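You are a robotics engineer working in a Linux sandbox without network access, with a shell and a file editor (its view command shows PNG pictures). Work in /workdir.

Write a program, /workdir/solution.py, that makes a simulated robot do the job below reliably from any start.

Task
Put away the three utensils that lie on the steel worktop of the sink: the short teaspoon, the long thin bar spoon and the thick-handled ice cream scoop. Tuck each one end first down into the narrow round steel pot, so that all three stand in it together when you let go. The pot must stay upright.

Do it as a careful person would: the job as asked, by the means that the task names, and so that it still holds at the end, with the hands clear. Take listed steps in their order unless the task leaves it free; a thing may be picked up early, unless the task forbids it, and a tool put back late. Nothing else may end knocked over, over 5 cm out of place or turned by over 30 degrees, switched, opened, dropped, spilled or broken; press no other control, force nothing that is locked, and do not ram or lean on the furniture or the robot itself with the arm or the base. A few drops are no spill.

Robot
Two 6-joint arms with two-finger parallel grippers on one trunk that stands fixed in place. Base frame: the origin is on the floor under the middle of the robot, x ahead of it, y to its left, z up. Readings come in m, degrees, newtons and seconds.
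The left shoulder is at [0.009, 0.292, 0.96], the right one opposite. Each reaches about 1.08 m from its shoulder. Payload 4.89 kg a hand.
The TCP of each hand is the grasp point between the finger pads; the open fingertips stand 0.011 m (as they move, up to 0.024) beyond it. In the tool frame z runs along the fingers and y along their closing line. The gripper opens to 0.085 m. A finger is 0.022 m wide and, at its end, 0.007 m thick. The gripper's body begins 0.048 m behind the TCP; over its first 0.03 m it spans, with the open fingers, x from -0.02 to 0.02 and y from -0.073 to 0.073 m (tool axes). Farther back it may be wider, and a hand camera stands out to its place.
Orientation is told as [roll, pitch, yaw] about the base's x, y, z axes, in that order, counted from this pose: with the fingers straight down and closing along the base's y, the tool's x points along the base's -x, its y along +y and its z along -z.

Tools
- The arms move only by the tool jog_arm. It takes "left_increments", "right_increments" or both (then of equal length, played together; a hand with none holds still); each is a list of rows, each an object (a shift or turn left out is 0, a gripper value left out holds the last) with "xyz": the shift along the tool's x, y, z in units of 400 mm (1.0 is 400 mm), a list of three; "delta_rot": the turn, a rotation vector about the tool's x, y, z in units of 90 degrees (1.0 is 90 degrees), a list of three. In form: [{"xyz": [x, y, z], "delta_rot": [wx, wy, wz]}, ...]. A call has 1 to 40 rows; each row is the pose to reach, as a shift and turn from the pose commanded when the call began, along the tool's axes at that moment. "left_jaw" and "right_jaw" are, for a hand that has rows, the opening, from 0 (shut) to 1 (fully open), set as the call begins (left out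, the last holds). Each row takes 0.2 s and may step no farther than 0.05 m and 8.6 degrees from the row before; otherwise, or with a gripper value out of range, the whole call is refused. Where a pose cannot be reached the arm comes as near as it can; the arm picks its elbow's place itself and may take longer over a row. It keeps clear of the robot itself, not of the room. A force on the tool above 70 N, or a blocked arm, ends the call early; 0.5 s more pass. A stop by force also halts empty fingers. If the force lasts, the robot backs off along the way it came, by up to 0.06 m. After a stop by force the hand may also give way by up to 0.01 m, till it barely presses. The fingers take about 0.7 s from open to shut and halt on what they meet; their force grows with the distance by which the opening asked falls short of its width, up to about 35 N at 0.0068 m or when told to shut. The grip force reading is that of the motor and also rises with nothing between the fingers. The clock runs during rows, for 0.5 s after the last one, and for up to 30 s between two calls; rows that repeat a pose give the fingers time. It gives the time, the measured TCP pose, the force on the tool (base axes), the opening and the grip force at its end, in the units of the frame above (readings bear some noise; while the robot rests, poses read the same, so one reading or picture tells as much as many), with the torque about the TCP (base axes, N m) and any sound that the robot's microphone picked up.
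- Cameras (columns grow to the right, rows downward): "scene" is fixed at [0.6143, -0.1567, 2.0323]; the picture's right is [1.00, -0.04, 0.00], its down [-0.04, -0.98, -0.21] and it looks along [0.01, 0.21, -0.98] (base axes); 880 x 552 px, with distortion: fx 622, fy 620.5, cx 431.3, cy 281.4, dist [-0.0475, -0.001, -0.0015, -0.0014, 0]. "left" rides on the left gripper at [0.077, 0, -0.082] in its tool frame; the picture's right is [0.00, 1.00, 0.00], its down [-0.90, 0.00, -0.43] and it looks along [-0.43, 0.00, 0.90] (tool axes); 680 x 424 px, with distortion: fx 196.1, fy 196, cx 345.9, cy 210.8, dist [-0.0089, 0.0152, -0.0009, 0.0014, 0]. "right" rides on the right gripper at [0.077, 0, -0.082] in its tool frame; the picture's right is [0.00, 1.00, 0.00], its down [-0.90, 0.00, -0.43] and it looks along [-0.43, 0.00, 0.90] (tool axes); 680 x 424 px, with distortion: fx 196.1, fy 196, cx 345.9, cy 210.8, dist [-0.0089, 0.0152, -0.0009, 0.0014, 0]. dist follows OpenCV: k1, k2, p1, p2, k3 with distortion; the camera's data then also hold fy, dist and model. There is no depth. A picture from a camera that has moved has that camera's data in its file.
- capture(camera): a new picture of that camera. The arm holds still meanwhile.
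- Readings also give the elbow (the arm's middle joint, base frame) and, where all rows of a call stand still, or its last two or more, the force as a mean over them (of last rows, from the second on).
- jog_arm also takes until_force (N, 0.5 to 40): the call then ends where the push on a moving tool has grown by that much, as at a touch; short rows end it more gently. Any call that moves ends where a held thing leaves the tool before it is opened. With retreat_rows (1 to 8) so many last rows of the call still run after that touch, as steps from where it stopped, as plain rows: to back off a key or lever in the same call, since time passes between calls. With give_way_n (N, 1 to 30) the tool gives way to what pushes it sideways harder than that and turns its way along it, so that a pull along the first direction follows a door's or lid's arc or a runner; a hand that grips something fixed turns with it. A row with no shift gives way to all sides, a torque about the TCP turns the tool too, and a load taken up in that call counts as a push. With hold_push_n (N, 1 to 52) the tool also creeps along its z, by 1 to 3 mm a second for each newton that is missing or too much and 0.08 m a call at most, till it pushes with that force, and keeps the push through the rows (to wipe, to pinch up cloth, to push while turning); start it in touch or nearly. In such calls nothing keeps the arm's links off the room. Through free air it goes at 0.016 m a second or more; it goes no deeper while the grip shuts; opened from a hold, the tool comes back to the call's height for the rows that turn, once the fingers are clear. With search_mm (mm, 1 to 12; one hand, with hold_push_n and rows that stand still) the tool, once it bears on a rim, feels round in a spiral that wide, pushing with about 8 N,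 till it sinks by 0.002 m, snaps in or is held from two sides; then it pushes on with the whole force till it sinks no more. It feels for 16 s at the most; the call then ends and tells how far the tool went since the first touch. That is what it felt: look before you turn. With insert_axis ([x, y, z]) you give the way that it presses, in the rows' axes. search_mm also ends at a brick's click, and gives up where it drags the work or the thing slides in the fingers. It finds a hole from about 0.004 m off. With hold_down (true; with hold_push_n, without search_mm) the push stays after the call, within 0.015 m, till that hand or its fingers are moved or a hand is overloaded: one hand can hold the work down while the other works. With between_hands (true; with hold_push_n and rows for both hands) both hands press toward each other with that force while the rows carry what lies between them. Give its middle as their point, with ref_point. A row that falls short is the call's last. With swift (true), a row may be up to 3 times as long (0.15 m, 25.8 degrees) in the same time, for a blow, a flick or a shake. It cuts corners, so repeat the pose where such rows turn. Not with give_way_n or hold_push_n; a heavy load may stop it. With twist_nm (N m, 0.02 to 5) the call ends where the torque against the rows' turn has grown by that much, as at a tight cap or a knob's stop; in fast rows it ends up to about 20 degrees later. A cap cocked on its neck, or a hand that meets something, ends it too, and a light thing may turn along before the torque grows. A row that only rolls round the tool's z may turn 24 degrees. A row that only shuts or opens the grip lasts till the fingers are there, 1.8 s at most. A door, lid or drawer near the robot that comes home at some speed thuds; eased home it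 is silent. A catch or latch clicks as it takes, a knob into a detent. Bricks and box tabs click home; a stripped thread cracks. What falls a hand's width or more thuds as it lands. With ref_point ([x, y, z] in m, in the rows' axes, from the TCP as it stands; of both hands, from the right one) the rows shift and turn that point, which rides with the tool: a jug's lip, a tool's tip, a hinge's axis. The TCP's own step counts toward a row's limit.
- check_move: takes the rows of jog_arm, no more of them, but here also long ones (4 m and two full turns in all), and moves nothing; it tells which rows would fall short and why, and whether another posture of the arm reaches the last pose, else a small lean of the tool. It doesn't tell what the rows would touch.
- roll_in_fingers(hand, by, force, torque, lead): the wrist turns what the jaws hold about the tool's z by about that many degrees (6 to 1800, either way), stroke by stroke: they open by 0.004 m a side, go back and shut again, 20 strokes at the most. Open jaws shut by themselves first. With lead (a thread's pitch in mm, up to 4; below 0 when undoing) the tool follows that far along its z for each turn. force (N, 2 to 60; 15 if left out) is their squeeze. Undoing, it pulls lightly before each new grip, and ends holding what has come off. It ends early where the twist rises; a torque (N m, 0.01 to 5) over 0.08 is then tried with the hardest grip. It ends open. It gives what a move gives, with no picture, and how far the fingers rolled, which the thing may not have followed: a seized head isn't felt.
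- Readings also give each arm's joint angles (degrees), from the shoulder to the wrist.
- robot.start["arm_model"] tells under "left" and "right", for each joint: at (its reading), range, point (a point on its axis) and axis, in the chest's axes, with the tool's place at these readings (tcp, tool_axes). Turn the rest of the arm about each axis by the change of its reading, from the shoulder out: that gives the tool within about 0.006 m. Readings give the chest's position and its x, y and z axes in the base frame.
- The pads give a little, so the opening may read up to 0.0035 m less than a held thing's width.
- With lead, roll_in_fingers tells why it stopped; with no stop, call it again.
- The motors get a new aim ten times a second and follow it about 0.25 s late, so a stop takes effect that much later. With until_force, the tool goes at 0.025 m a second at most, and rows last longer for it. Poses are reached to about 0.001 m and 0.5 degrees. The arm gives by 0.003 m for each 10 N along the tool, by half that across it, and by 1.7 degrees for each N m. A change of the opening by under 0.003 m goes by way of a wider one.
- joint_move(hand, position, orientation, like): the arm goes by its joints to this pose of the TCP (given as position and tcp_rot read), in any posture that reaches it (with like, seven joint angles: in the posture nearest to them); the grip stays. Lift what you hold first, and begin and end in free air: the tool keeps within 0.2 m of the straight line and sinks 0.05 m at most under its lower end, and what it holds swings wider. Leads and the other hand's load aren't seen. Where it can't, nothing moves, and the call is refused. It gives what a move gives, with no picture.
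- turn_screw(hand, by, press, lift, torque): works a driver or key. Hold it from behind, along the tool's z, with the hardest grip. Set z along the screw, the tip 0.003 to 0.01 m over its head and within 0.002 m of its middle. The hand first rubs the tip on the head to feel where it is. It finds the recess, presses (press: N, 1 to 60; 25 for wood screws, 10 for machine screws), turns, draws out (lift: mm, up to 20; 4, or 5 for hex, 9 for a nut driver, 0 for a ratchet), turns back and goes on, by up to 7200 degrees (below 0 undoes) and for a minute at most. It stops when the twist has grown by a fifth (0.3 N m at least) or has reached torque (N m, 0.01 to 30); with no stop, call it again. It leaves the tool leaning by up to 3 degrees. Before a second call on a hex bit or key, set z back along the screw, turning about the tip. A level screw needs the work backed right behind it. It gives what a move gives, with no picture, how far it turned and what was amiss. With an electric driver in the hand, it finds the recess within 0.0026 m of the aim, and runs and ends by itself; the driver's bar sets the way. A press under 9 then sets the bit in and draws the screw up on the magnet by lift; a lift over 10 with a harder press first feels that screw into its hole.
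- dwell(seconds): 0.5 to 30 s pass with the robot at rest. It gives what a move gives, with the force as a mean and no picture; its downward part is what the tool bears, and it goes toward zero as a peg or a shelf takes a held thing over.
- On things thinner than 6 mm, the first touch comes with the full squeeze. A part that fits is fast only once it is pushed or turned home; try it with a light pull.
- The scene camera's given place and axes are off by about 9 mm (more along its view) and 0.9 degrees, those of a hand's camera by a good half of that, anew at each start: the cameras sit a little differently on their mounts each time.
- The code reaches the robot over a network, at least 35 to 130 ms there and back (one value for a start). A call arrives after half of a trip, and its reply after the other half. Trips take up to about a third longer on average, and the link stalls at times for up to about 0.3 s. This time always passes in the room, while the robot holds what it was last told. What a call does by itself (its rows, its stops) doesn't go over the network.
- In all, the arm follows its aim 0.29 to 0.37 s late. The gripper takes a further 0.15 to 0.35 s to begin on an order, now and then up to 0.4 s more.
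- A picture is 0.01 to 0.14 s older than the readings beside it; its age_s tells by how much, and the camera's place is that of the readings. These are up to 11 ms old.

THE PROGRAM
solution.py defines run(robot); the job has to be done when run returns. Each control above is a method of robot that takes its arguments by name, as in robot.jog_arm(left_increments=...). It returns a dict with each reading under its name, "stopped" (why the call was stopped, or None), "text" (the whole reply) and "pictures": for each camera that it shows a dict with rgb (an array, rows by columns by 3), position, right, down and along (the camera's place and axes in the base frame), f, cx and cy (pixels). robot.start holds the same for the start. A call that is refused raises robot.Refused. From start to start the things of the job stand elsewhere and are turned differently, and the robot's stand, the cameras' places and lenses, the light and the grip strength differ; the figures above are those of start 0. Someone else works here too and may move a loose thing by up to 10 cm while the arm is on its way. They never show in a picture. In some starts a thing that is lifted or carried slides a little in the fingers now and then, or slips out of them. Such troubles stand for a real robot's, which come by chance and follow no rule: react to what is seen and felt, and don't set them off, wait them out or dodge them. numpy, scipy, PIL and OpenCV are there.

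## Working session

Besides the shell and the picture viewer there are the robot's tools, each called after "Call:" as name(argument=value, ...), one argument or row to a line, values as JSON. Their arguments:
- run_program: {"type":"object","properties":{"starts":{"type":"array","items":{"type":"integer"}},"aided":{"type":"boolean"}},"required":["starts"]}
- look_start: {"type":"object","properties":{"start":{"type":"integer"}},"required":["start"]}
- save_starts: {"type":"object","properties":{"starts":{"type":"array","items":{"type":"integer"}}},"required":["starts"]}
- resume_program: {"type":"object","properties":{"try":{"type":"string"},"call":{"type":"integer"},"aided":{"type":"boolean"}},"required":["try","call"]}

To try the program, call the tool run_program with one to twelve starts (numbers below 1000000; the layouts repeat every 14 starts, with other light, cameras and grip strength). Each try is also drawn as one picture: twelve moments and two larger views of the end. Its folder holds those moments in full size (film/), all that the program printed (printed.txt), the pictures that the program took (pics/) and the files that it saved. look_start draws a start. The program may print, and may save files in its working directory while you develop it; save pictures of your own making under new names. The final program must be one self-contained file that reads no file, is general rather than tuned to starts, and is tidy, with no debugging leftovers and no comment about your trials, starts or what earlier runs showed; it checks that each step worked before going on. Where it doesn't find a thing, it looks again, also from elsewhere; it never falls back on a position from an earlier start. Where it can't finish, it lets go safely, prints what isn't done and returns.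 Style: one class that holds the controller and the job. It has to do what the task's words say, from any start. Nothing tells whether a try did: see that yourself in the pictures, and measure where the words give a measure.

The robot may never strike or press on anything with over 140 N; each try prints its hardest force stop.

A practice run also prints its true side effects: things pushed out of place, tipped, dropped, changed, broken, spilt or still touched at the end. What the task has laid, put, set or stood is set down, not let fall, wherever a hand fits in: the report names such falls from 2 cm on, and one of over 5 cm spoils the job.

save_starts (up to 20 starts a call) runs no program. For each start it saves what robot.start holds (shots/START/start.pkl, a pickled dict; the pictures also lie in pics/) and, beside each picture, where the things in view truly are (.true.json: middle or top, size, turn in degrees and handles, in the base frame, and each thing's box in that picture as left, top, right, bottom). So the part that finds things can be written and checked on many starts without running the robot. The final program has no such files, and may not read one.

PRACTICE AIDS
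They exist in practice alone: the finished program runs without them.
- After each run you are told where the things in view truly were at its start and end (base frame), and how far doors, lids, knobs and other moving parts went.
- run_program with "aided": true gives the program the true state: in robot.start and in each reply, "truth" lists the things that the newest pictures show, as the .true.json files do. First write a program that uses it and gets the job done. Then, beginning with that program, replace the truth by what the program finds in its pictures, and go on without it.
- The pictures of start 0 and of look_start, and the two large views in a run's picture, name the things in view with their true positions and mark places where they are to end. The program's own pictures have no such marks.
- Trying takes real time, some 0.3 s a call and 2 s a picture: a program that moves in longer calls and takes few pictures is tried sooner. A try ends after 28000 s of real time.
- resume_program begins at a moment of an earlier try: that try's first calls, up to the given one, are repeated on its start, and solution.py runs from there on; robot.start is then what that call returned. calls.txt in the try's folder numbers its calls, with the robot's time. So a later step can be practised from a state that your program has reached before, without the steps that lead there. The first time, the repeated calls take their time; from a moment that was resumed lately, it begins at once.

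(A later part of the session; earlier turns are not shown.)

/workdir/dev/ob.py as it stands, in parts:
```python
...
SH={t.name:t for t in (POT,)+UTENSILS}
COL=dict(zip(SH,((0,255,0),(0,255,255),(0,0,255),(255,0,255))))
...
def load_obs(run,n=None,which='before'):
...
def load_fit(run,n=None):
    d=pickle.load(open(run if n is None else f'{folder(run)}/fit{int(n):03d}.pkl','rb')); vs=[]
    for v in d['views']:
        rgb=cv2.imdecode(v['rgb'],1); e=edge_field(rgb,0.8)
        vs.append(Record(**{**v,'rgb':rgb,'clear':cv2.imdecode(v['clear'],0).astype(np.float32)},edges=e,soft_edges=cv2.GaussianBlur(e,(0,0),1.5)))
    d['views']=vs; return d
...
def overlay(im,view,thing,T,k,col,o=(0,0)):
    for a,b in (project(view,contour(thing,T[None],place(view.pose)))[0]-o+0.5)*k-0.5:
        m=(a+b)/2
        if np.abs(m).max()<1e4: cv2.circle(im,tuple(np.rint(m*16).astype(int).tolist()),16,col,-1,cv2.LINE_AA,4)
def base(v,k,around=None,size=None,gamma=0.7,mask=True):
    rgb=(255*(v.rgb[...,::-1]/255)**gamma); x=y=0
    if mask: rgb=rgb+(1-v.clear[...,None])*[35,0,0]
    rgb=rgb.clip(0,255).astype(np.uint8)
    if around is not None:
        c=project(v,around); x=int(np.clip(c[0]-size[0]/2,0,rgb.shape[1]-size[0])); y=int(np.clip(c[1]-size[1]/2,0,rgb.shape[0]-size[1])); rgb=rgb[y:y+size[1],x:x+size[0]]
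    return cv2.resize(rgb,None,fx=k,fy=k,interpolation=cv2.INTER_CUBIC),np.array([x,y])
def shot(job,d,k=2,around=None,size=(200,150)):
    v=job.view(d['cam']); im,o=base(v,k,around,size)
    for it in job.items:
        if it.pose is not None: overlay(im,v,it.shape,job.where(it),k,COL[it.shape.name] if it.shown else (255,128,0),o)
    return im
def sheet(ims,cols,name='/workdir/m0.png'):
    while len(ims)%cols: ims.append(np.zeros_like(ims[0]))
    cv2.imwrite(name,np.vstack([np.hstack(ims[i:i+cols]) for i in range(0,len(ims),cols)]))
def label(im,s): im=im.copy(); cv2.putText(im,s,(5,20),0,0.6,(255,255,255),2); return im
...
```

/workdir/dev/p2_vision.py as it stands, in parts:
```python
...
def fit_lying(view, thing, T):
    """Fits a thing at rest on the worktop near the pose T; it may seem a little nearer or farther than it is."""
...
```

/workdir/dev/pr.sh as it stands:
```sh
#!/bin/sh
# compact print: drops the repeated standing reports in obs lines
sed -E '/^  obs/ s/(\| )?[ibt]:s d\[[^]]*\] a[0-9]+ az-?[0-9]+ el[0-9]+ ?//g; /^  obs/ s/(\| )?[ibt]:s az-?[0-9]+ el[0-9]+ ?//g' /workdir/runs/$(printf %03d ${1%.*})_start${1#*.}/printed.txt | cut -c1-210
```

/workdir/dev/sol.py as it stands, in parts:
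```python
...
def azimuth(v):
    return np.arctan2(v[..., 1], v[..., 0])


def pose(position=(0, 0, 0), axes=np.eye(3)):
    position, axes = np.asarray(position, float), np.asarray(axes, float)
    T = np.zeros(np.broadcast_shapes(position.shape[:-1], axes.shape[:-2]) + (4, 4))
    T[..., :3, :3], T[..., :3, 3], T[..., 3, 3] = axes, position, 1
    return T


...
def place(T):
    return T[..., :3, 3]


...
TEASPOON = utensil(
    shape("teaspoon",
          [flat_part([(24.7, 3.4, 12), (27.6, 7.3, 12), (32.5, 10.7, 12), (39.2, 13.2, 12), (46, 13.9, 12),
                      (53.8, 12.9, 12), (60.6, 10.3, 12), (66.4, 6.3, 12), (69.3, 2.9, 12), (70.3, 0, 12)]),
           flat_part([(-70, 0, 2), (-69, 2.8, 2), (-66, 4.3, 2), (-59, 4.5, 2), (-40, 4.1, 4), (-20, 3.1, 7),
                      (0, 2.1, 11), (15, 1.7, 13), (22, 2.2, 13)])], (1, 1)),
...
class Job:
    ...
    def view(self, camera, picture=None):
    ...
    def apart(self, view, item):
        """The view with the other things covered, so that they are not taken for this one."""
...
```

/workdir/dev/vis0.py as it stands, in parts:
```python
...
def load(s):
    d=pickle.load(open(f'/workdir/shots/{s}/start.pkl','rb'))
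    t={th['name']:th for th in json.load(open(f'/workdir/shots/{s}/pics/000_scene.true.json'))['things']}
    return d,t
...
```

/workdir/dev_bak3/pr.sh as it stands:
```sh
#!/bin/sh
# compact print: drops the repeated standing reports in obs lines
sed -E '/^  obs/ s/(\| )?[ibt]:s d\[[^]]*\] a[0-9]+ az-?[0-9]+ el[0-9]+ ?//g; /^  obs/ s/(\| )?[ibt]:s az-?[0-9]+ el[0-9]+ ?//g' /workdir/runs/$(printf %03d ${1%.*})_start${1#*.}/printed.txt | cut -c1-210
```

View /workdir/m0.png

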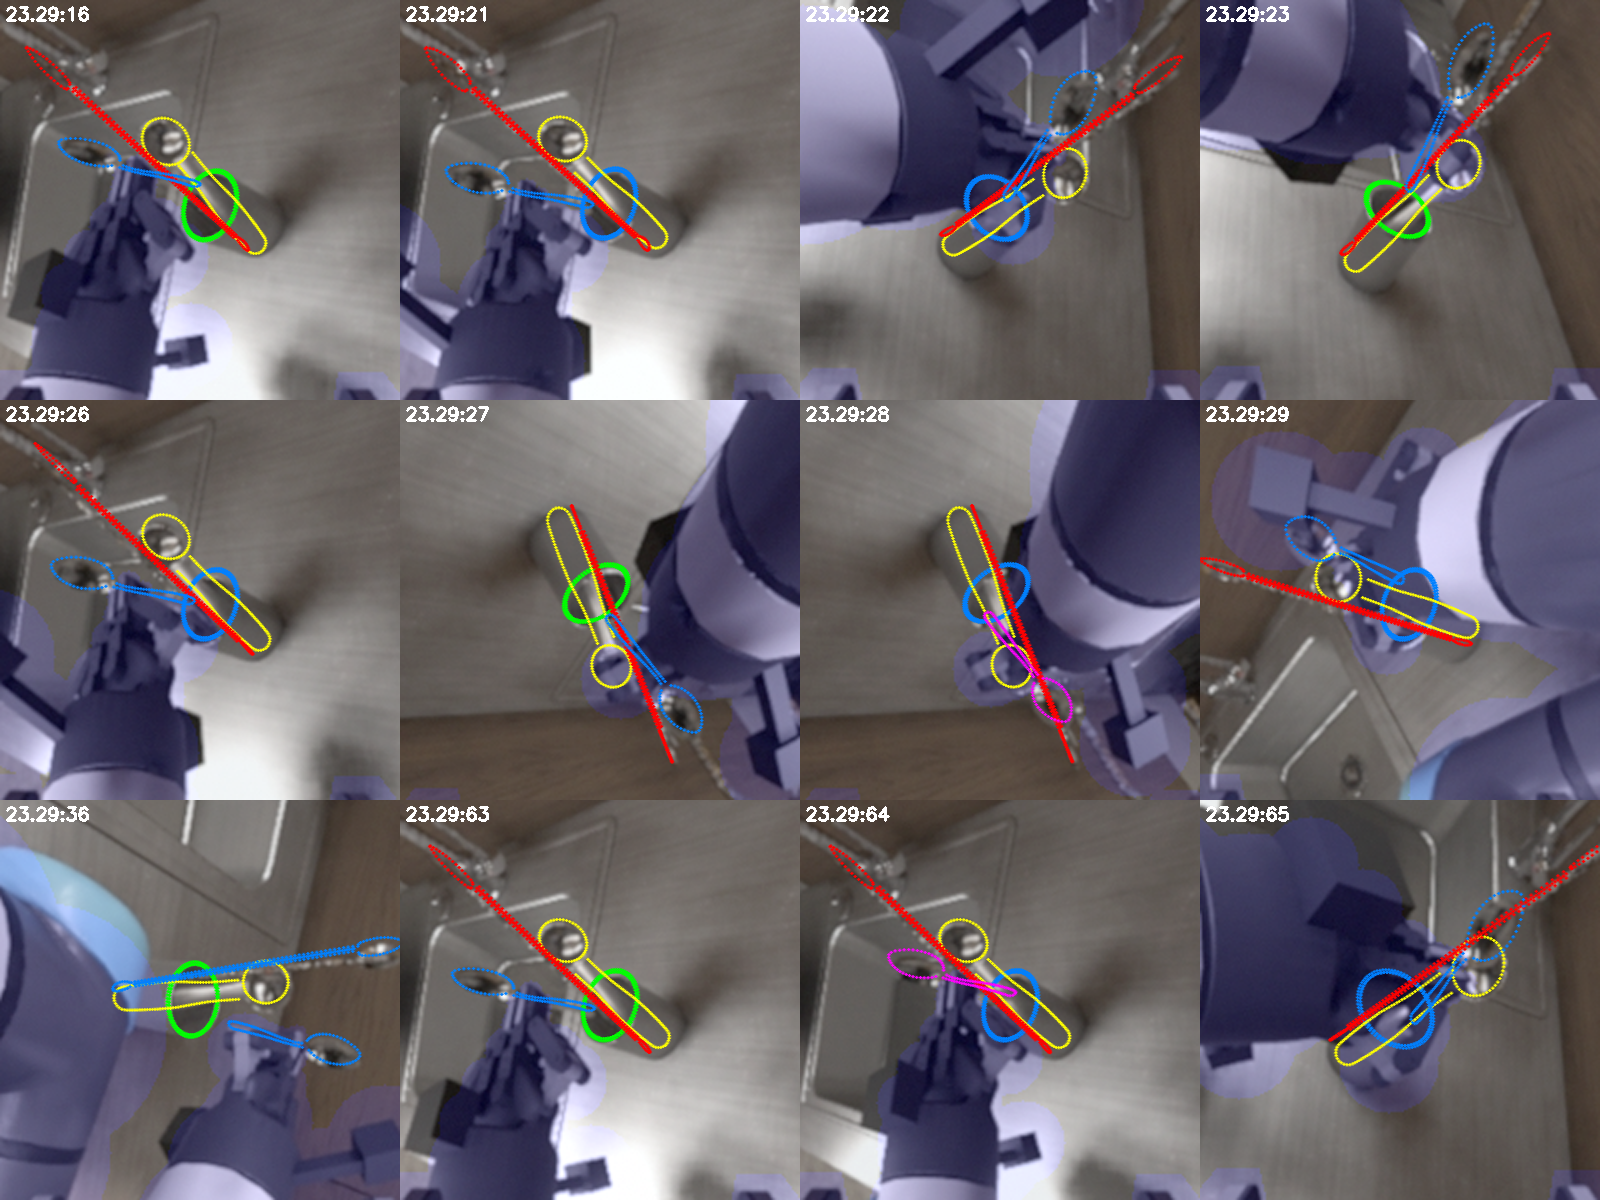

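```bash
cd /workdir/dev; sh pr.sh 23.31 | cut -c1-220 | head -120; cat fake.py
```

```text
ready p:l e35 | i:l e35 | b:l e35 | t:l e35 ['p0.87/0.42', 'i0.63/0.62', 'b0.84/0.47', 't0.81/0.81']
  obs000 [3] t=19.6 left p:l e3 | i:l e8 | b:l e5 | t:l e9  i0.40/0.73 b0.63/0.64 t0.64/0.64 p0.90/0.90
CHECKED p:l e3 | i:l e8 | b:l e5 | t:l e9 truth pot None
PICK teaspoon left (-0.025, -18, False) cost 0.3 t=19.6
  obs001 [5] t=35.1 left t:l e4  t0.51/0.51
  obs002 [7] t=38.0 left t:l e3  t0.50/0.50
  width 0.0081
LAY DOWN
UNLOAD [15] foot [174.  67.   2.]
PICK ice cream scoop right (0.028, 4, True) cost 0.0 t=63.0
  obs003 [20] t=82.5 right i:l e3 | b:l e3  b0.63 i0.86
  obs004 [22] t=84.8 right i:l e3 | b:l e2  b0.54 i0.83
  width 0.0181
  plan cost 1.0 lean 21 dir -12 tool az -11 el 25 v [-18, 6, 13, -1, 3, 4] foot z 0.016
  obs005 [31] t=112.3 left p:l e3 | b:l e2  p0.89 b0.50
    fit000 held ice 0.53 [0.33, 0.67]  [0, -1, 3, 0, 0, 0]
  plan cost 0.9 lean 22 dir -8 tool az -8 el 27 v [-19, 2, 16, -3, 2, 8] foot z 0.016
  obs006 [34] t=115.4 left p:l e3 | i:h | b:l e2  p0.87 b0.50
    fit001 held ice 0.56 [0.43, 0.62]  [0, 0, 2, 1, 0, 0]
    [39] t=130.0 right rows 11 pos [0.6952, 0.0782, 1.0351] F [1.1, -0.1, -0.3] gap 0.0181 :: stopped in row 9 (right hand): 
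UNLOAD in pot [39] foot [-18.   1.  16.]
  obs007 [44] t=141.2 right p:l e4 | b:l e2 | t:l e7  b0.38 t0.45 p0.78
  obs008 [46] t=143.9 right p:l e4 | b:l e2 | t:l e9  b0.40 t0.42 p0.68
    fit002 standing ice 0.64 [0.63, 0.55]  
CHECKED p:l e4 | i:s az-8 el60 | b:l e2 | t:l e9 truth pot None
PICK bar spoon left (0.055, 0, False) cost 0.0 t=143.9
  obs009 [50] t=174.2 left | b:l e2  b0.87
  obs010 [52] t=176.3 left | b:l e2  b0.79
  width 0.004
  plan cost 2.0 lean 17 dir -16 tool az -47 el 14 v [-10, 26, 17, 18, -1, 17] foot z 0.008
  obs011 [61] t=203.8 right p:l e4  p0.88
    fit003 held bar 0.60 [0.54, 0.63]  [5, 0, -1, -1, 0, -9]
  plan cost 1.5 lean 19 dir -4 tool az -47 el 15 v [-12, 25, 19, 23, -2, 16] foot z 0.008
  obs012 [64] t=208.1 right p:l e4 | b:h  p0.82
    fit004 held bar 0.65 [0.64, 0.61]  [-1, 0, -1, -1, 0, 1]
    [68] t=221.0 left rows 34 pos [0.7198, 0.1152, 1.116] F [-0.8, -0.3, 0.5] gap 0.004 :: stopped in row 34 (left hand): 
UNLOAD in pot [68] foot [-12.  25.  16.]
  obs013 [73] t=232.4 right p:l e5 | t:l e9  t0.38 p0.80
  obs014 [75] t=237.1 right p:l e5 | t:l e8  t0.38 p0.75
    fit005 standing ice 0.54 [0.49, 0.49]  
    fit006 standing bar 0.49 [0.55, 0.39]  
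CHECKED p:l e5 | i:s az-9 el60 | b:s az-2 el61 | t:l e8 truth pot None
PICK teaspoon left (0.008, 20, False) cost 0.3 t=237.1
  obs015 [78] t=276.3 left | t:l e2  t0.72
  obs016 [80] t=278.4 left | t:l e2  t0.77
  width 0.0056
  plan cost 2.7 lean 5 dir 158 tool az -15 el 19 v [5, -27, 1, -25, -6, -18] foot z 0.045
    [86] t=292.9 left rows 38 pos [0.8183, 0.2435, 1.1257] F [1.5, -0.4, -3.0] gap 0.0 :: stopped in row 9 (left hand): the held thing left the tool; the commanded pose is now the measured one 
UNLOAD [86] foot [120.  85. 191.]
the teaspoon slipped out
  obs017 [89] t=297.2 left p:l e4  p0.68
  obs018 [91] t=300.8 left p:l e3  p0.88
    fit007 standing ice 0.53 [0.58, 0.42]  
    fit008 standing bar 0.61 [0.33, 0.64]  
CHECKED p:l e3 | i:s az-24 el62 | b:s az-2 el62 truth pot None
  obs019 [93] t=327.4 left p:l e3 | t:l e22  p0.85 t0.82/0.82
  obs020 [96] t=336.8 left | t:l e3  t0.40/0.54
PICK teaspoon left (0.008, 20, True) cost 0.3 t=336.8
  obs021 [98] t=348.7 left | t:l e3  t0.52/0.52
  obs022 [100] t=351.6 left | t:l e3  t0.51/0.52
the fingers did not get the teaspoon
  obs023 [108] t=367.6 left p:l e3 | t:l e22  p0.75 t0.70/0.31
  obs024 [110] t=373.6 left | t:l e2  t0.70/0.78
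PICK teaspoon left (0.008, 20, False) cost 0.3 t=373.6
  obs025 [112] t=382.6 left | t:l e2  t0.75
  obs026 [114] t=384.7 left | t:l e2  t0.70
  width 0.0052
  plan cost 2.2 lean 7 dir 144 tool az -30 el 18 v [3, -18, -3, -15, 0, -9] foot z 0.045
    [120] t=398.6 left rows 39 pos [0.8125, 0.2044, 1.0574] F [1.9, -0.3, -2.4] gap 0.0001 :: stopped in row 8 (left hand): the held thing left the tool; the commanded pose is now the measured one 
UNLOAD [120] foot [119.  44. 122.]
the teaspoon slipped out
  obs027 [123] t=403.6 left p:l e4  p0.74
  obs028 [125] t=407.2 left p:l e3  p0.75
    fit009 standing ice 0.52 [0.49, 0.49]  
    fit010 standing bar 0.63 [0.51, 0.67]  
  obs029 [127] t=421.2 left  i0.11/0.52
CHECKED i:s az-4 el60 | b:s az-2 el63 truth pot None
  obs030 [129] t=437.6 left | t:l e22  t0.82/0.36
  obs031 [131] t=442.5 left | t:l e3  t0.41/0.54
PICK teaspoon left (0.008, 20, True) cost 0.3 t=442.5
  obs032 [133] t=454.0 left | t:l e3  t0.52/0.57
  obs033 [135] t=456.8 left | t:l e3  t0.52/0.51
the fingers did not get the teaspoon
  obs034 [143] t=473.6 left | t:l e22  t0.81/0.81
  obs035 [145] t=478.4 left | t:l e2  t0.74/0.74
PICK teaspoon left (0.008, 20, False) cost 0.3 t=478.4
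  obs036 [147] t=487.9 left | t:l e2  t0.75
  obs037 [149] t=490.0 left | t:l e2  t0.68
  width 0.0058
  plan cost 4.9 lean 9 dir -116 tool az 20 el 18 v [-2, 28, -6, 20, -9, 15] foot z 0.044
    [155] t=503.6 left rows 37 pos [0.7788, 0.1936, 1.0103] F [-0.2, 0.2, 0.8] gap 0.0001 :: stopped in row 5 (left hand): the held thing left the tool; the commanded pose is now the measured one 
UNLOAD [155] foot [110.  33.  75.]
the teaspoon slipped out
  obs038 [158] t=508.8 left p:l e3  p0.85
  obs039 [160] t=512.8 left p:l e4  p0.80
    fit011 standing ice 0.54 [0.45, 0.58]  
    fit012 standing bar 0.58 [0.61, 0.29]  
CHECKED p:l e4 | i:s az-9 el59 | b:s az-1 el63 truth pot None
  obs040 [162] t=537.4 left p:l e4 | t:l e22  p0.80 t0.80/0.34
  obs041 [164] t=542.2 left | t:l e3  t0.62/0.62
PICK teaspoon left (0.008, 20, True) cost 0.3 t=542.2
  obs042 [166] t=558.4 left | t:l e3  t0.53/0.53
  obs043 [168] t=561.3 left | t:l e3  t0.45/0.55
  width 0.006
  plan cost 4.4 lean 6 dir 118 tool az 6 el 22 v [6, -27, 4, -22, -3, -18] foot z 0.044
  obs044 [177] t=593.2 right p:l e4  p0.70
    fit013 held tea 0.31 [0.4, 0.05]  [4, 0, 1, 2, 0, -10]
  plan cost 4.8 lean 6 dir 119 tool az 3 el 24 v [8, -26, 5, -22, -4, -18] foot z 0.047
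  obs045 [180] t=595.8 right p:l e4 | t:h  p0.71
    fit014 held tea 0.39 [0.49, 0.03]  [6, 0, 1, 6, 0, -15]
  plan cost 4.8 lean 6 dir 121 tool az 3 el 28 v [9, -26, 6, -22, -3, -19] foot z 0.048
  obs046 [183] t=598.4 right p:l e4 | t:h  p0.75
    fit015 held tea 0.54 [0.64, 0.2]  [3, 0, 1, 4, 0, -16]
  plan cost 4.6 lean 6 dir 126 tool az 3 el 25 v [8, -26, 5, -22, -5, -18] foot z 0.046
  obs047 [186] t=600.8 right p:l e4 | t:h  p0.71
    fit016 held tea 0.42 [0.56, 0.0]  [12, 0, -2, 4, 0, -17]
  plan cost 10.1 lean 7 dir 94 tool az 5 el 29 v [6, -27, 5, -20, -5, -18] foot z 0.048
  obs048 [189] t=603.3 right p:l e4 | t:h  p0.72
    fit017 held tea 0.39 [0.45, 0.12]  [5, 0, 1, 8, 0, -19]
  plan cost 4.5 lean 5 dir 126 tool az 2 el 29 v [9, -26, 6, -22, -3, -19] foot z 0.047
import sys,time,os; sys.path[:0]=['/workdir/dev','/workdir']
os.chdir('/tmp')
import solution as S
from solution import *
from vis0 import load
class Fake:
    class Refused(Exception): pass
    def __init__(s,start):
        s.start,s.t=load(start); s.now={k:v for k,v in s.start.items() if k!='pictures'}
        s.arms={h:read_arm(s.start,h) for h in HANDS}; s.job=None; s.minz=9
    def jog_arm(s,**k):
        h='left' if 'left_increments' in k else 'right'; rows=k[h+'_increments']; assert 1<=len(rows)<=40
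        T0=s.job.tool(h); Ts=np.stack([T0]+[T0@pose(np.array(r.get('xyz',[0,0,0]))*0.4)@turned(np.array(r.get('delta_rot',[0,0,0]))*90*DEG) for r in rows])
        assert np.linalg.norm(np.diff(place(Ts),axis=0),axis=1).max()<0.05
        assert Rotation.from_matrix(np.swapaxes(Ts[:-1,:3,:3],1,2)@Ts[1:,:3,:3]).magnitude().max()<8.6*DEG
        q,sl=joints_for(s.arms[h],Ts); 
        if sl.min()<-5*DEG: print('   !!! slack',sl.min()/DEG)
        n=dict(s.now); n['stopped']=None; n['text']=''; n['time']=round(n['time']+0.2*len(rows)+0.6,1)
        n[h+'_position']=place(Ts[-1]).round(4).tolist(); n[h+'_tcp_rot']=Rotation.from_matrix(Ts[-1,:3,:3]@FINGERS_DOWN).as_euler('xyz',degrees=True).round(1).tolist()
        n[h+'_joint angles']=np.insert(q[-1]/DEG,2,0).tolist()
        if h+'_jaw' in k: n[h+'_finger_gap']=k[h+'_jaw']*0.085 if k[h+'_jaw']>0 else s.width
        s.now=n; return n
    def capture(s,camera): return dict(pictures=s.start['pictures'])
rng=np.random.default_rng(1)
def observe(self,hand,sought=None,spot=None):
    eye=place(self.tool(hand)@pose(HAND_CAMERA))
    for it in self.items:
        k=it.shape.name
        if it.state in('lying','missing'):
            it.shown=True
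            t=fake.t['steel spoon pot' if k=='pot' else k]
            if k not in fake.fixed: it.pose=lying(t['centre'][0],t['centre'][1],0 if k=='pot' else np.radians(t['yaw'])); fake.fixed.add(k)
            it.state='lying'; d=eye-place(it.pose); it.error=min(it.error,0.012*(d@d)/d[2])
    if sought is self.pot:
        d=eye-place(self.pot.pose)-0.1*EZ
        if V: print(f'      look {hand} dist {np.linalg.norm(d):.2f} el {np.degrees(np.arcsin(unit(d)[2])):.0f} az {np.degrees(azimuth(d)):.0f} err {self.pot.error:.4f}')
    if sought is self.pot and not self.pot_checked:
        self.pot_views.append(Record(pose=pose(eye)))
def track_standing(self,it):
        for it in [it]:
            if it.error:   # settle
                th=it.shape; T=self.where(it); pot=place(self.pot.pose); ax=(T@th.spine)[:3,0]; a=azimuth(self.foot(it)+ax*0.1-pot+0.05*ax*[1,1,0])+rng.normal(0,0.2); rest=[o for o in self.contents() if o is not it]
                foot0=self.foot(it)-pot
                sk,da=grid(np.arange(-100,101,5)*DEG,np.arange(-60,61,5)*DEG).T
                foot=pot-(POT_BORE-th.radii[0])*heading(a+da+sk)+(POT_FLOOR+th.radii[0])*EZ; stem=pot+(POT_BORE-min(th.radii[14],0.008))*heading(a+da)+POT_HEIGHT*EZ
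                P=standing(th,foot,stem-foot,T[:3,2]); room=Record(posts=[],pot=None,balls=[(carry(self.where(o),o.shape.balls),o.shape.radii) for o in rest])
                c=sk**2+da**2+flat_distance(foot-pot,foot0)*30+100*(clearance(carry(P,th.balls),th.radii,room,False)<0)
                it.pose=np.linalg.inv(self.pot.pose)@P[c.argmin()]; it.error=0
            it.shown=True
Job.observe=observe; Job.track_standing=track_standing
Job.track=lambda *a:None; Job.seek_outside=lambda *a:None
def track_load(self): self.observe(OTHER[self.load.hand],self.pot); self.load.shown=True
Job.track_load=track_load
pu=Job.pick_up
def pick_up(self,item,hand,hold): fake.width=hold.width; return pu(self,item,hand,hold)
Job.pick_up=pick_up
fo=Job.follow
def follow(self,hand,legs,gap=None):
    t=self.now['time']
    if legs:
        T=np.concatenate([l(np.linspace(0,1,30)) for l in legs]); f=free_space(self.arms[hand],T,gap or self.gap(hand),self.room(hand),self.load_balls(hand,0))[0]
    fo(self,hand,legs,gap)
    if V: print(f'   travel {hand} legs {len(legs)} {self.now["time"]-t:.1f}s free {f[0]:.3f} {f.min():.3f} {f[-1]:.3f} zmax {T[:,2,3].max():.2f} xmin {T[:,0,3].min():.2f} to',place(T[-1]),'z',T[-1,:3,2].round(2))
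Job.follow=follow
S._Robot.jog_arm=lambda s,**k:s.r.jog_arm(**k)
V=os.environ.get('V'); cv2.setNumThreads(1)
for st in map(int,sys.argv[1:]):
    print('=== start',st); t0=time.process_time()
    fake=Fake(st); fake.fixed=set(); job=Job(S._Robot(fake)); fake.job=job
    job.run(); print('END',job.now['time'],[v.state[0] for v in job.items],'cpu',round(time.process_time()-t0))
```

```bash
cd /workdir/dev; python - <<'EOF'
from ob import *
ims=[]
for n in (19,20,21,22,23,24,31,32,33,41,42,43):
    job,d=load_obs('23.31',n,'after'); it=job.by['teaspoon']
    print(n, place(it.pose).round(3), np.degrees(azimuth(it.pose[:3,0])).round(0), it.score)
    ims.append(label(shot(job,d,2,place(it.pose),(200,200)),str(n)))
sheet(ims,4)
EOF
```

```text
19 [0.81 0.17 0.91] 82.0 0.8200568165366136
20 [0.81 0.17 0.91] 90.0 0.5382669524977607
21 [0.81 0.17 0.91] 85.0 0.520593873239864
22 [0.81 0.17 0.91] 83.0 0.5190477070518928
23 [0.81 0.17 0.91] 88.0 0.7009557274693106
24 [0.81 0.17 0.91] 82.0 0.7763544231481984
31 [0.78 0.17 0.91] 108.0 0.5420857761152691
32 [0.78 0.18 0.91] 104.0 0.524101980893117
33 [0.78 0.18 0.91] 102.0 0.5152378898964233
41 [0.75 0.14 0.91] 118.0 0.619747933385981
42 [0.75 0.14 0.91] 117.0 0.5333506965708836
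43 [0.75 0.13 0.91] 117.0 0.5499654445412268
```

View /workdir/m0.png

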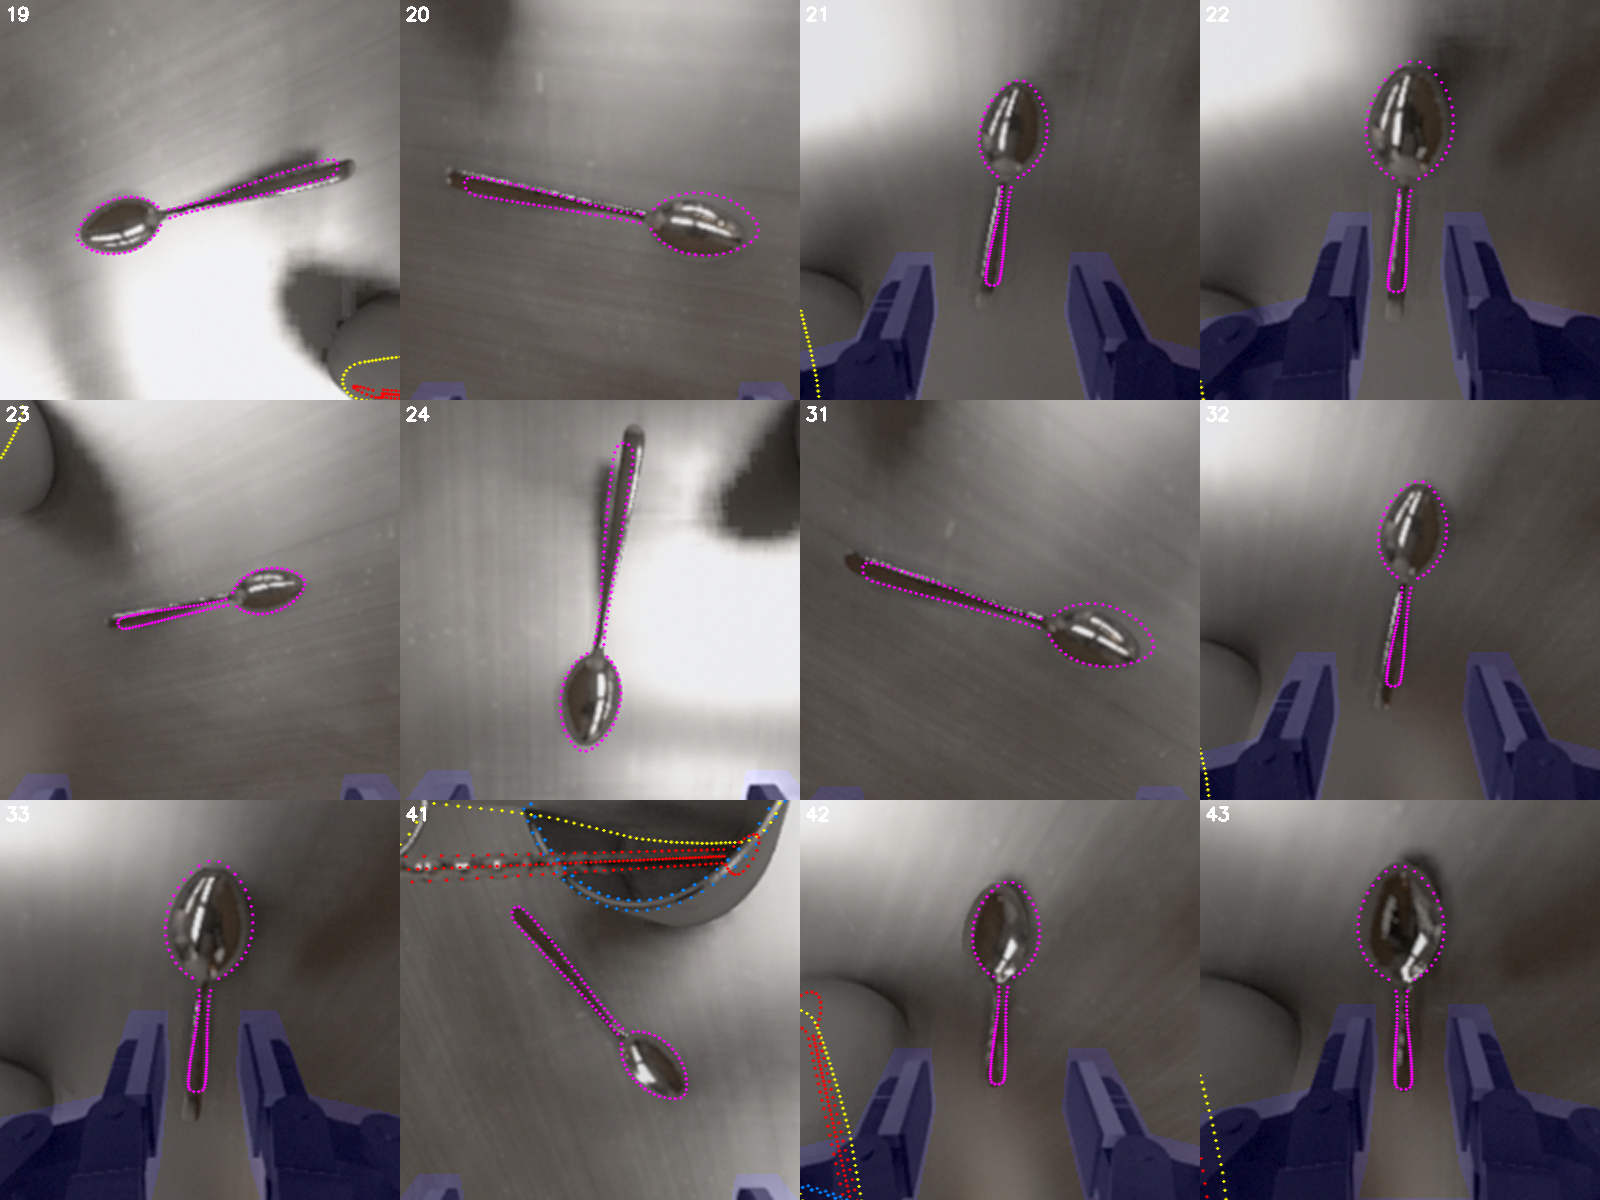

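```bash
cd /workdir/dev; python - <<'EOF'
from ob import *
ims=[]
for n in (13,15,16,18):
    d=load_fit('23.31',n); T=d['result']['pose']; th=SH[d['name']]
    for i,v in enumerate(d['views']):
        im,o=base(v,2,place(T)+(0.03*T[:3,0] if i else 0),(200,300)); overlay(im,v,th,T,2,COL[d['name']],o); ims.append(label(im,str(n)))
sheet(ims,4)
EOF
cat mess.py; cat lyflip.py | head -40
```

```text
# ---- practice harness: first turns the teaspoon face down
def run(robot):
    t0 = time.process_time()
    job = Job(_Robot(robot)); tea = job.utensils[2]
    job.take_stock(); job.check_pot()
    for attempt in range(8):
        try:
            if job.load: job.lay_down(*job.resting_places(tea))
            job.find(tea, NEAR)
            choices = job.any_holds(tea); costs = job.hold_costs(tea, choices, tea.pose[None])[:, 0]
            job.pick_up(tea, *choices[costs.argmin()][1:]); hand = tea.hand
            poses, c = job.resting_places(tea)
            c = c + lack(place(poses)[:, 0], 0.8, 0.02)
            tools = np.concatenate([pose(0.12 * EZ) @ poses @ turned(s * 70 * DEG * EX) @ np.linalg.inv(tea.taken) for s in (-1, 1)])
            free, slack = free_space(job.arms[hand], tools, 0.05, job.room(hand))
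            land = place(tools) + 0.09 * tools[:, :3, 2]
            c = np.r_[c, c] + ((land[:, 0] - 0.8) / 0.03) ** 2 + lack(-np.abs(land[:, 1] - 0.05), -0.22, 0.03) + lack(flat_distance(land, place(job.pot.pose)), 0.17, 0.03) + 1000 * ((free < 0.015) | (slack < 0.1))
            print('MESS cost', c.min())
            if c.min() > 999: continue
            job.travel(hand, tools[c.argmin()])
            job.unload(False); job.set_fingers(hand, 0.05); job.shift(hand, job.tool(hand) @ pose(-0.06 * EZ))
            tea.state, tea.error = 'missing', np.inf
            print('MESS slack', joints_for(job.arms[hand], job.tool(hand))[1] / DEG)
            job.park(hand); job.robot.capture(camera='scene')
            print('MESS', job.robot.calls, _S.truth.get('teaspoon'))
            if _S.truth.get('teaspoon', {}).get('tilt', 0) > 150: break
        except (RuntimeError, LookupError) as e: print('mess', e)
    tea.tried_holds = []
    try:
        for item in job.utensils[1:]: job.persist(job.keep_accessible, item, 6)
        for item in 2 * job.utensils: job.persist(job.put_away, item, 24)
        job.finish()
    except Exception: print(traceback.format_exc())
    print('END t', job.now['time'], 'cpu', round(time.process_time() - t0), {v.shape.name: v.state for v in job.items})
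from lyeval import *
OV=pose(0.009*EZ)@turned(4.5*DEG*EY)@turned(np.pi*EX)@pose(-0.007*EZ)
for f in sorted(glob.glob('/workdir/runs/00[56]*/obs*.pkl')):
    d=pickle.load(open(f,'rb')); t=d['truth'].get('teaspoon')
    if not t or d['after']['load']=='teaspoon' or not 0.9<t['centre'][2]<0.925: continue
    v=view_of(d); T=lying(*t['centre'][:2],t['yaw']*DEG); dist=np.linalg.norm(place(T)-place(v.pose))
    if match(v,TEASPOON,T[None])[1].mean()<0.6 or dist>0.4: continue
    a,b=fit_lying(v,TEASPOON,T),fit_lying(v,TEASPOON,T,OV)
    e=lambda g:(carry(np.linalg.inv(T),carry(g.pose,np.array([[0,0,.007]])))[0,:2]*1000).round().tolist()
    print(f[14:-4],t['tilt'],f'dist {dist:.2f} up {a.score:.2f} {e(a)} over {b.score:.2f} {e(b)}  diff {b.score-a.score:+.2f}')
```

View /workdir/m0.png

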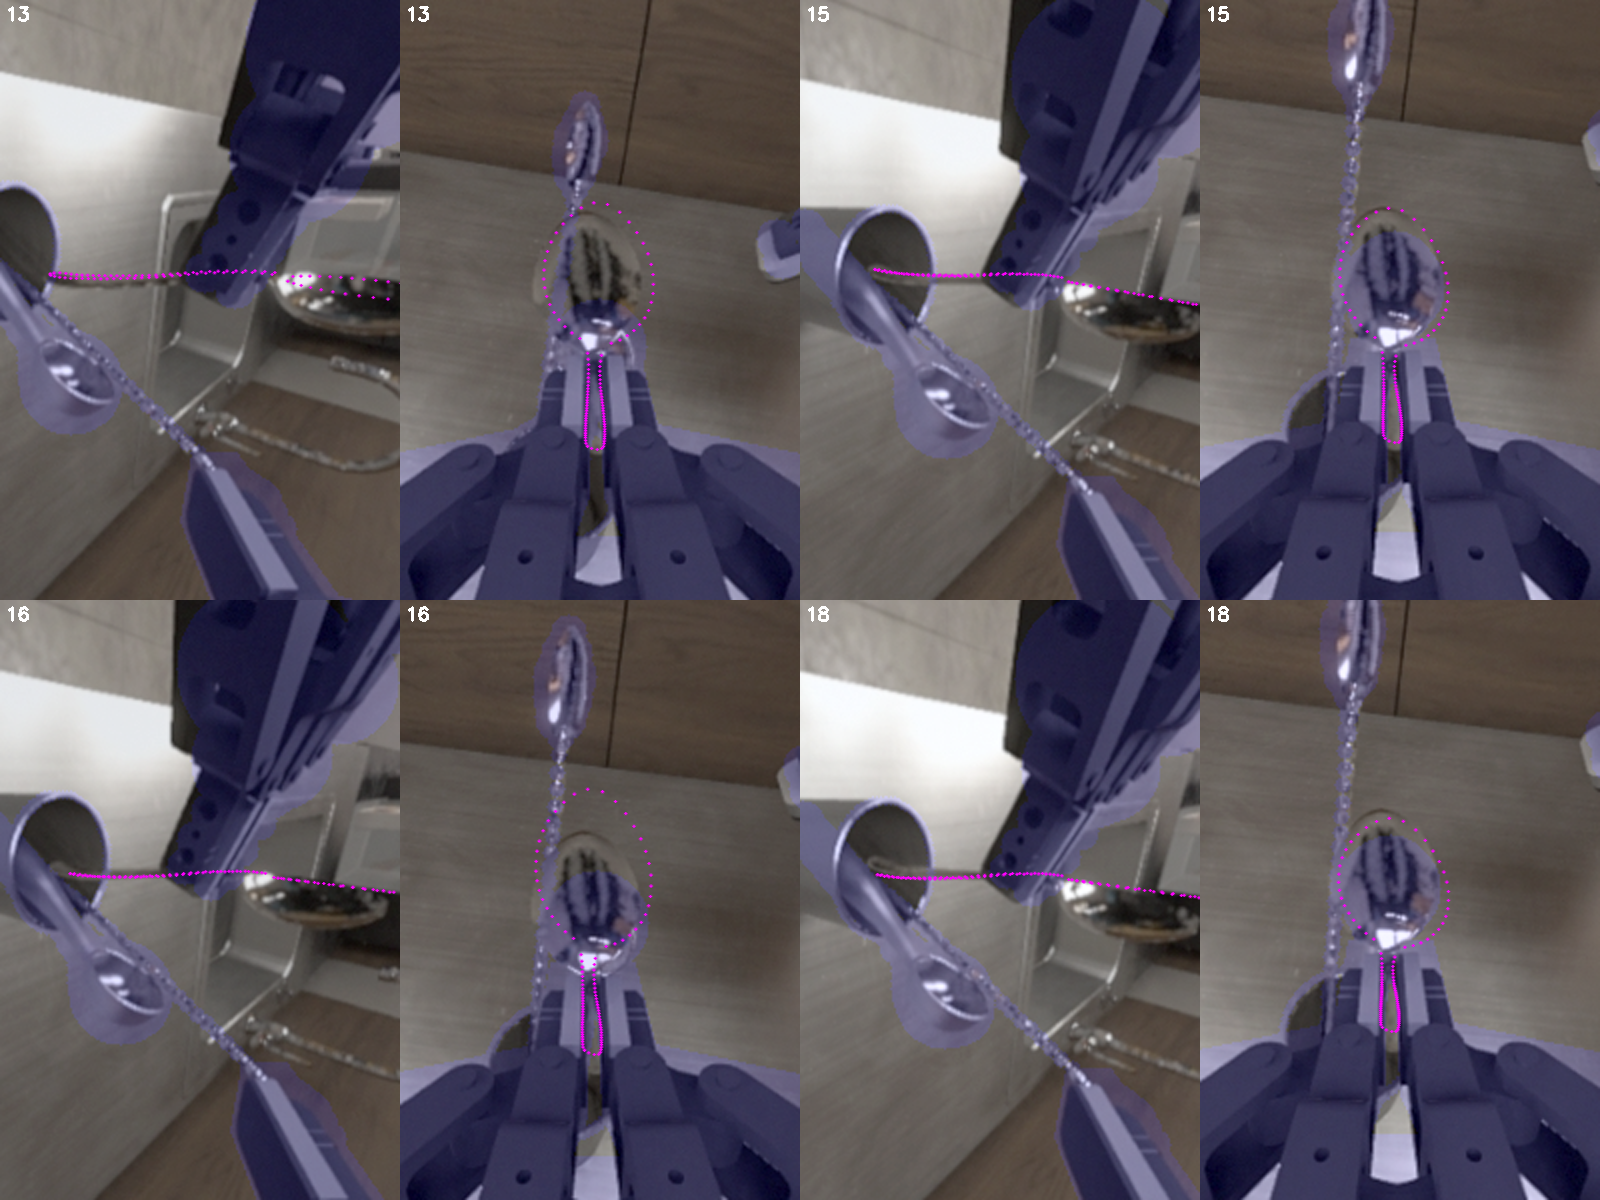

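```bash
cd /workdir/dev; cat > t40.py <<'EOF'
from ob import *
def overturned(thing, top, slope):
    def mirror(points):
        points = points.copy(); points[..., 2] = top + slope * points[..., 0] - points[..., 2]; return points
    other = Record(**vars(thing))
    other.outline, other.balls, other.ends = map(mirror, (thing.outline, thing.balls, thing.ends))
    other.halo = Record(**{**vars(thing.halo), "outline": mirror(thing.halo.outline)})
    return other
V=[overturned(TEASPOON,*a) for a in ((0.015,-0.07),(0.0145,-0.045),(0.016,-0.09))]
cv2.setNumThreads(1)
rows=[]
for f in sorted(glob.glob('/workdir/runs/01[6-9]*/obs*.pkl')+glob.glob('/workdir/runs/02*/obs*.pkl')):
    d=pickle.load(open(f,'rb')); it=d['after']['items']['teaspoon']
    if it['state']!='lying' or not it['shown']: continue
    job,d=load_obs(f,None,'after'); it=job.by['teaspoon']; v=job.apart(job.view(d['cam']),it)
    t=d['truth'].get('teaspoon'); n=int(f[-7:-4])
    down=(t['tilt']>150) if t else ('023_start31' in f and 19<=n<=37)
    sight=place(v.pose)-place(it.pose); e=0.012*(sight@sight)/sight[2]
    if e>0.007: continue
    a=fit_lying(v,TEASPOON,it.pose); b=[fit_lying(v,o,it.pose).score for o in V]
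    rows.append((down,e,a.score,*b))
    if down or b[0]>a.score: print(f[14:-4],down,t and t['tilt'],f'e {e*1000:.1f} up {a.score:.2f} down',np.round(b,2),flush=True)
R=np.array(rows,float); np.save('/tmp/flip.npy',R)
for dn in (0,1):
    r=R[R[:,0]==dn]; print(dn,len(r),r[:,2:].mean(0),np.percentile(r[:,3]-r[:,2],[0,2,10,50,90,98,100]))
EOF
time python t40.py
```

```text
019_start21/obs024 False 0 e 1.9 up 0.49 down [0.53 0.53 0.54]
020_start2/obs023 False 13 e 2.8 up 0.53 down [0.55 0.55 0.55]
020_start2/obs024 False 13 e 2.7 up 0.55 down [0.57 0.57 0.57]
020_start2/obs025 False 13 e 2.6 up 0.46 down [0.53 0.53 0.52]
020_start9/obs008 False 2 e 5.7 up 0.47 down [0.53 0.55 0.52]
020_start9/obs023 False 3 e 2.9 up 0.46 down [0.49 0.49 0.49]
020_start9/obs026 False 3 e 2.9 up 0.48 down [0.61 0.61 0.6 ]
020_start9/obs029 False 3 e 4.7 up 0.58 down [0.68 0.67 0.68]
020_start9/obs032 False 3 e 3.0 up 0.43 down [0.44 0.46 0.44]
020_start9/obs045 False 3 e 3.3 up 0.53 down [0.57 0.57 0.57]
021_start2/obs017 True 176 e 2.9 up 0.66 down [0.75 0.76 0.75]
021_start2/obs018 True 176 e 2.4 up 0.49 down [0.6  0.59 0.6 ]
021_start2/obs022 True 176 e 4.9 up 0.51 down [0.61 0.63 0.6 ]
021_start2/obs023 True 176 e 4.9 up 0.50 down [0.66 0.65 0.61]
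021_start2/obs033 True 176 e 2.9 up 0.79 down [0.83 0.84 0.82]
021_start2/obs034 True 176 e 2.4 up 0.67 down [0.75 0.75 0.75]
021_start2/obs035 True 176 e 2.4 up 0.68 down [0.76 0.76 0.76]
021_start2/obs036 True 176 e 2.4 up 0.70 down [0.76 0.77 0.76]
021_start2/obs037 True 176 e 2.9 up 0.79 down [0.84 0.86 0.83]
021_start2/obs038 True 176 e 2.9 up 0.78 down [0.83 0.85 0.82]
021_start2/obs039 True 176 e 2.9 up 0.79 down [0.85 0.87 0.85]
021_start2/obs040 True 176 e 2.9 up 0.80 down [0.84 0.85 0.83]
021_start2/obs041 True 176 e 2.9 up 0.80 down [0.84 0.86 0.84]
022_start2/obs015 True 176 e 2.7 up 0.66 down [0.79 0.77 0.78]
022_start2/obs021 True 176 e 5.1 up 0.52 down [0.58 0.61 0.52]
022_start2/obs029 True 176 e 5.1 up 0.81 down [0.93 0.95 0.94]
022_start2/obs030 True 176 e 5.9 up 0.95 down [0.95 0.95 0.94]
022_start2/obs031 True 176 e 2.4 up 0.78 down [0.8  0.81 0.8 ]
022_start2/obs032 True 176 e 2.0 up 0.63 down [0.68 0.69 0.68]
022_start9/obs017 True 176 e 4.9 up 0.48 down [0.18 0.25 0.18]
022_start9/obs018 True 176 e 2.7 up 0.80 down [0.74 0.78 0.72]
022_start9/obs019 True 176 e 3.0 up 0.57 down [0.51 0.51 0.5 ]
022_start9/obs020 True 176 e 2.5 up 0.55 down [0.5  0.53 0.49]
022_start9/obs021 True 176 e 2.1 up 0.56 down [0.43 0.47 0.38]
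022_start9/obs022 True 176 e 3.2 up 0.62 down [0.55 0.55 0.53]
022_start9/obs023 True 176 e 3.6 up 0.52 down [0.58 0.57 0.58]
022_start9/obs024 True 176 e 2.5 up 0.42 down [0.46 0.45 0.42]
022_start9/obs026 True 176 e 3.3 up 0.50 down [0.58 0.6  0.57]
022_start9/obs027 True 176 e 2.9 up 0.50 down [0.6  0.62 0.59]
022_start9/obs028 True 176 e 4.5 up 0.46 down [0.49 0.45 0.5 ]
022_start9/obs029 True 176 e 4.5 up 0.48 down [0.49 0.49 0.49]
022_start9/obs031 True 176 e 6.3 up 0.48 down [0.42 0.38 0.43]
022_start9/obs032 True 176 e 3.1 up 0.55 down [0.4  0.45 0.39]
022_start9/obs033 True 176 e 2.9 up 0.59 down [0.32 0.47 0.33]
022_start9/obs038 True 176 e 2.4 up 0.81 down [0.78 0.78 0.77]
022_start9/obs039 True 176 e 2.3 up 0.65 down [0.69 0.69 0.69]
022_start9/obs040 True 176 e 3.2 up 1.02 down [0.92 0.97 0.9 ]
022_start9/obs041 True 176 e 2.7 up 0.89 down [0.71 0.72 0.69]
022_start9/obs042 True 176 e 2.8 up 0.95 down [0.89 0.91 0.88]
022_start9/obs044 True 176 e 3.5 up 0.51 down [0.62 0.63 0.62]
022_start9/obs045 True 176 e 2.3 up 0.80 down [0.79 0.81 0.77]
022_start9/obs046 True 176 e 1.9 up 0.67 down [0.74 0.72 0.74]
023_start29/obs018 False None e 3.1 up 0.62 down [0.64 0.64 0.64]
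023_start30/obs017 False None e 2.3 up 0.61 down [0.64 0.64 0.65]
023_start31/obs019 True None e 3.0 up 0.82 down [0.81 0.84 0.83]
023_start31/obs020 True None e 2.6 up 0.54 down [0.41 0.41 0.56]
023_start31/obs021 True None e 3.2 up 0.52 down [0.54 0.55 0.53]
023_start31/obs022 True None e 2.9 up 0.50 down [0.53 0.54 0.5 ]
023_start31/obs023 True None e 3.8 up 0.70 down [0.86 0.87 0.84]
023_start31/obs024 True None e 2.4 up 0.77 down [0.79 0.81 0.82]
023_start31/obs025 True None e 2.4 up 0.75 down [0.73 0.74 0.74]
023_start31/obs026 True None e 2.0 up 0.69 down [0.68 0.7  0.67]
023_start31/obs030 True None e 2.9 up 0.82 down [0.83 0.85 0.83]
023_start31/obs031 True None e 2.6 up 0.54 down [0.41 0.63 0.39]
023_start31/obs032 True None e 3.2 up 0.54 down [0.54 0.56 0.53]
023_start31/obs033 True None e 2.9 up 0.51 down [0.55 0.58 0.56]
023_start31/obs034 True None e 3.7 up 0.81 down [0.88 0.9  0.86]
023_start31/obs035 True None e 2.4 up 0.72 down [0.86 0.87 0.84]
023_start31/obs036 True None e 2.4 up 0.75 down [0.72 0.73 0.71]
023_start31/obs037 True None e 2.0 up 0.68 down [0.72 0.73 0.74]
0 218 [0.66 0.5  0.51 0.49] [-0.55 -0.38 -0.31 -0.14 -0.03  0.04  0.13]
1 58 [0.66 0.67 0.69 0.67] [-0.3  -0.26 -0.13  0.04  0.11  0.15  0.16]
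real	0m42.343s
user	0m40.861s
sys	0m0.345s
```

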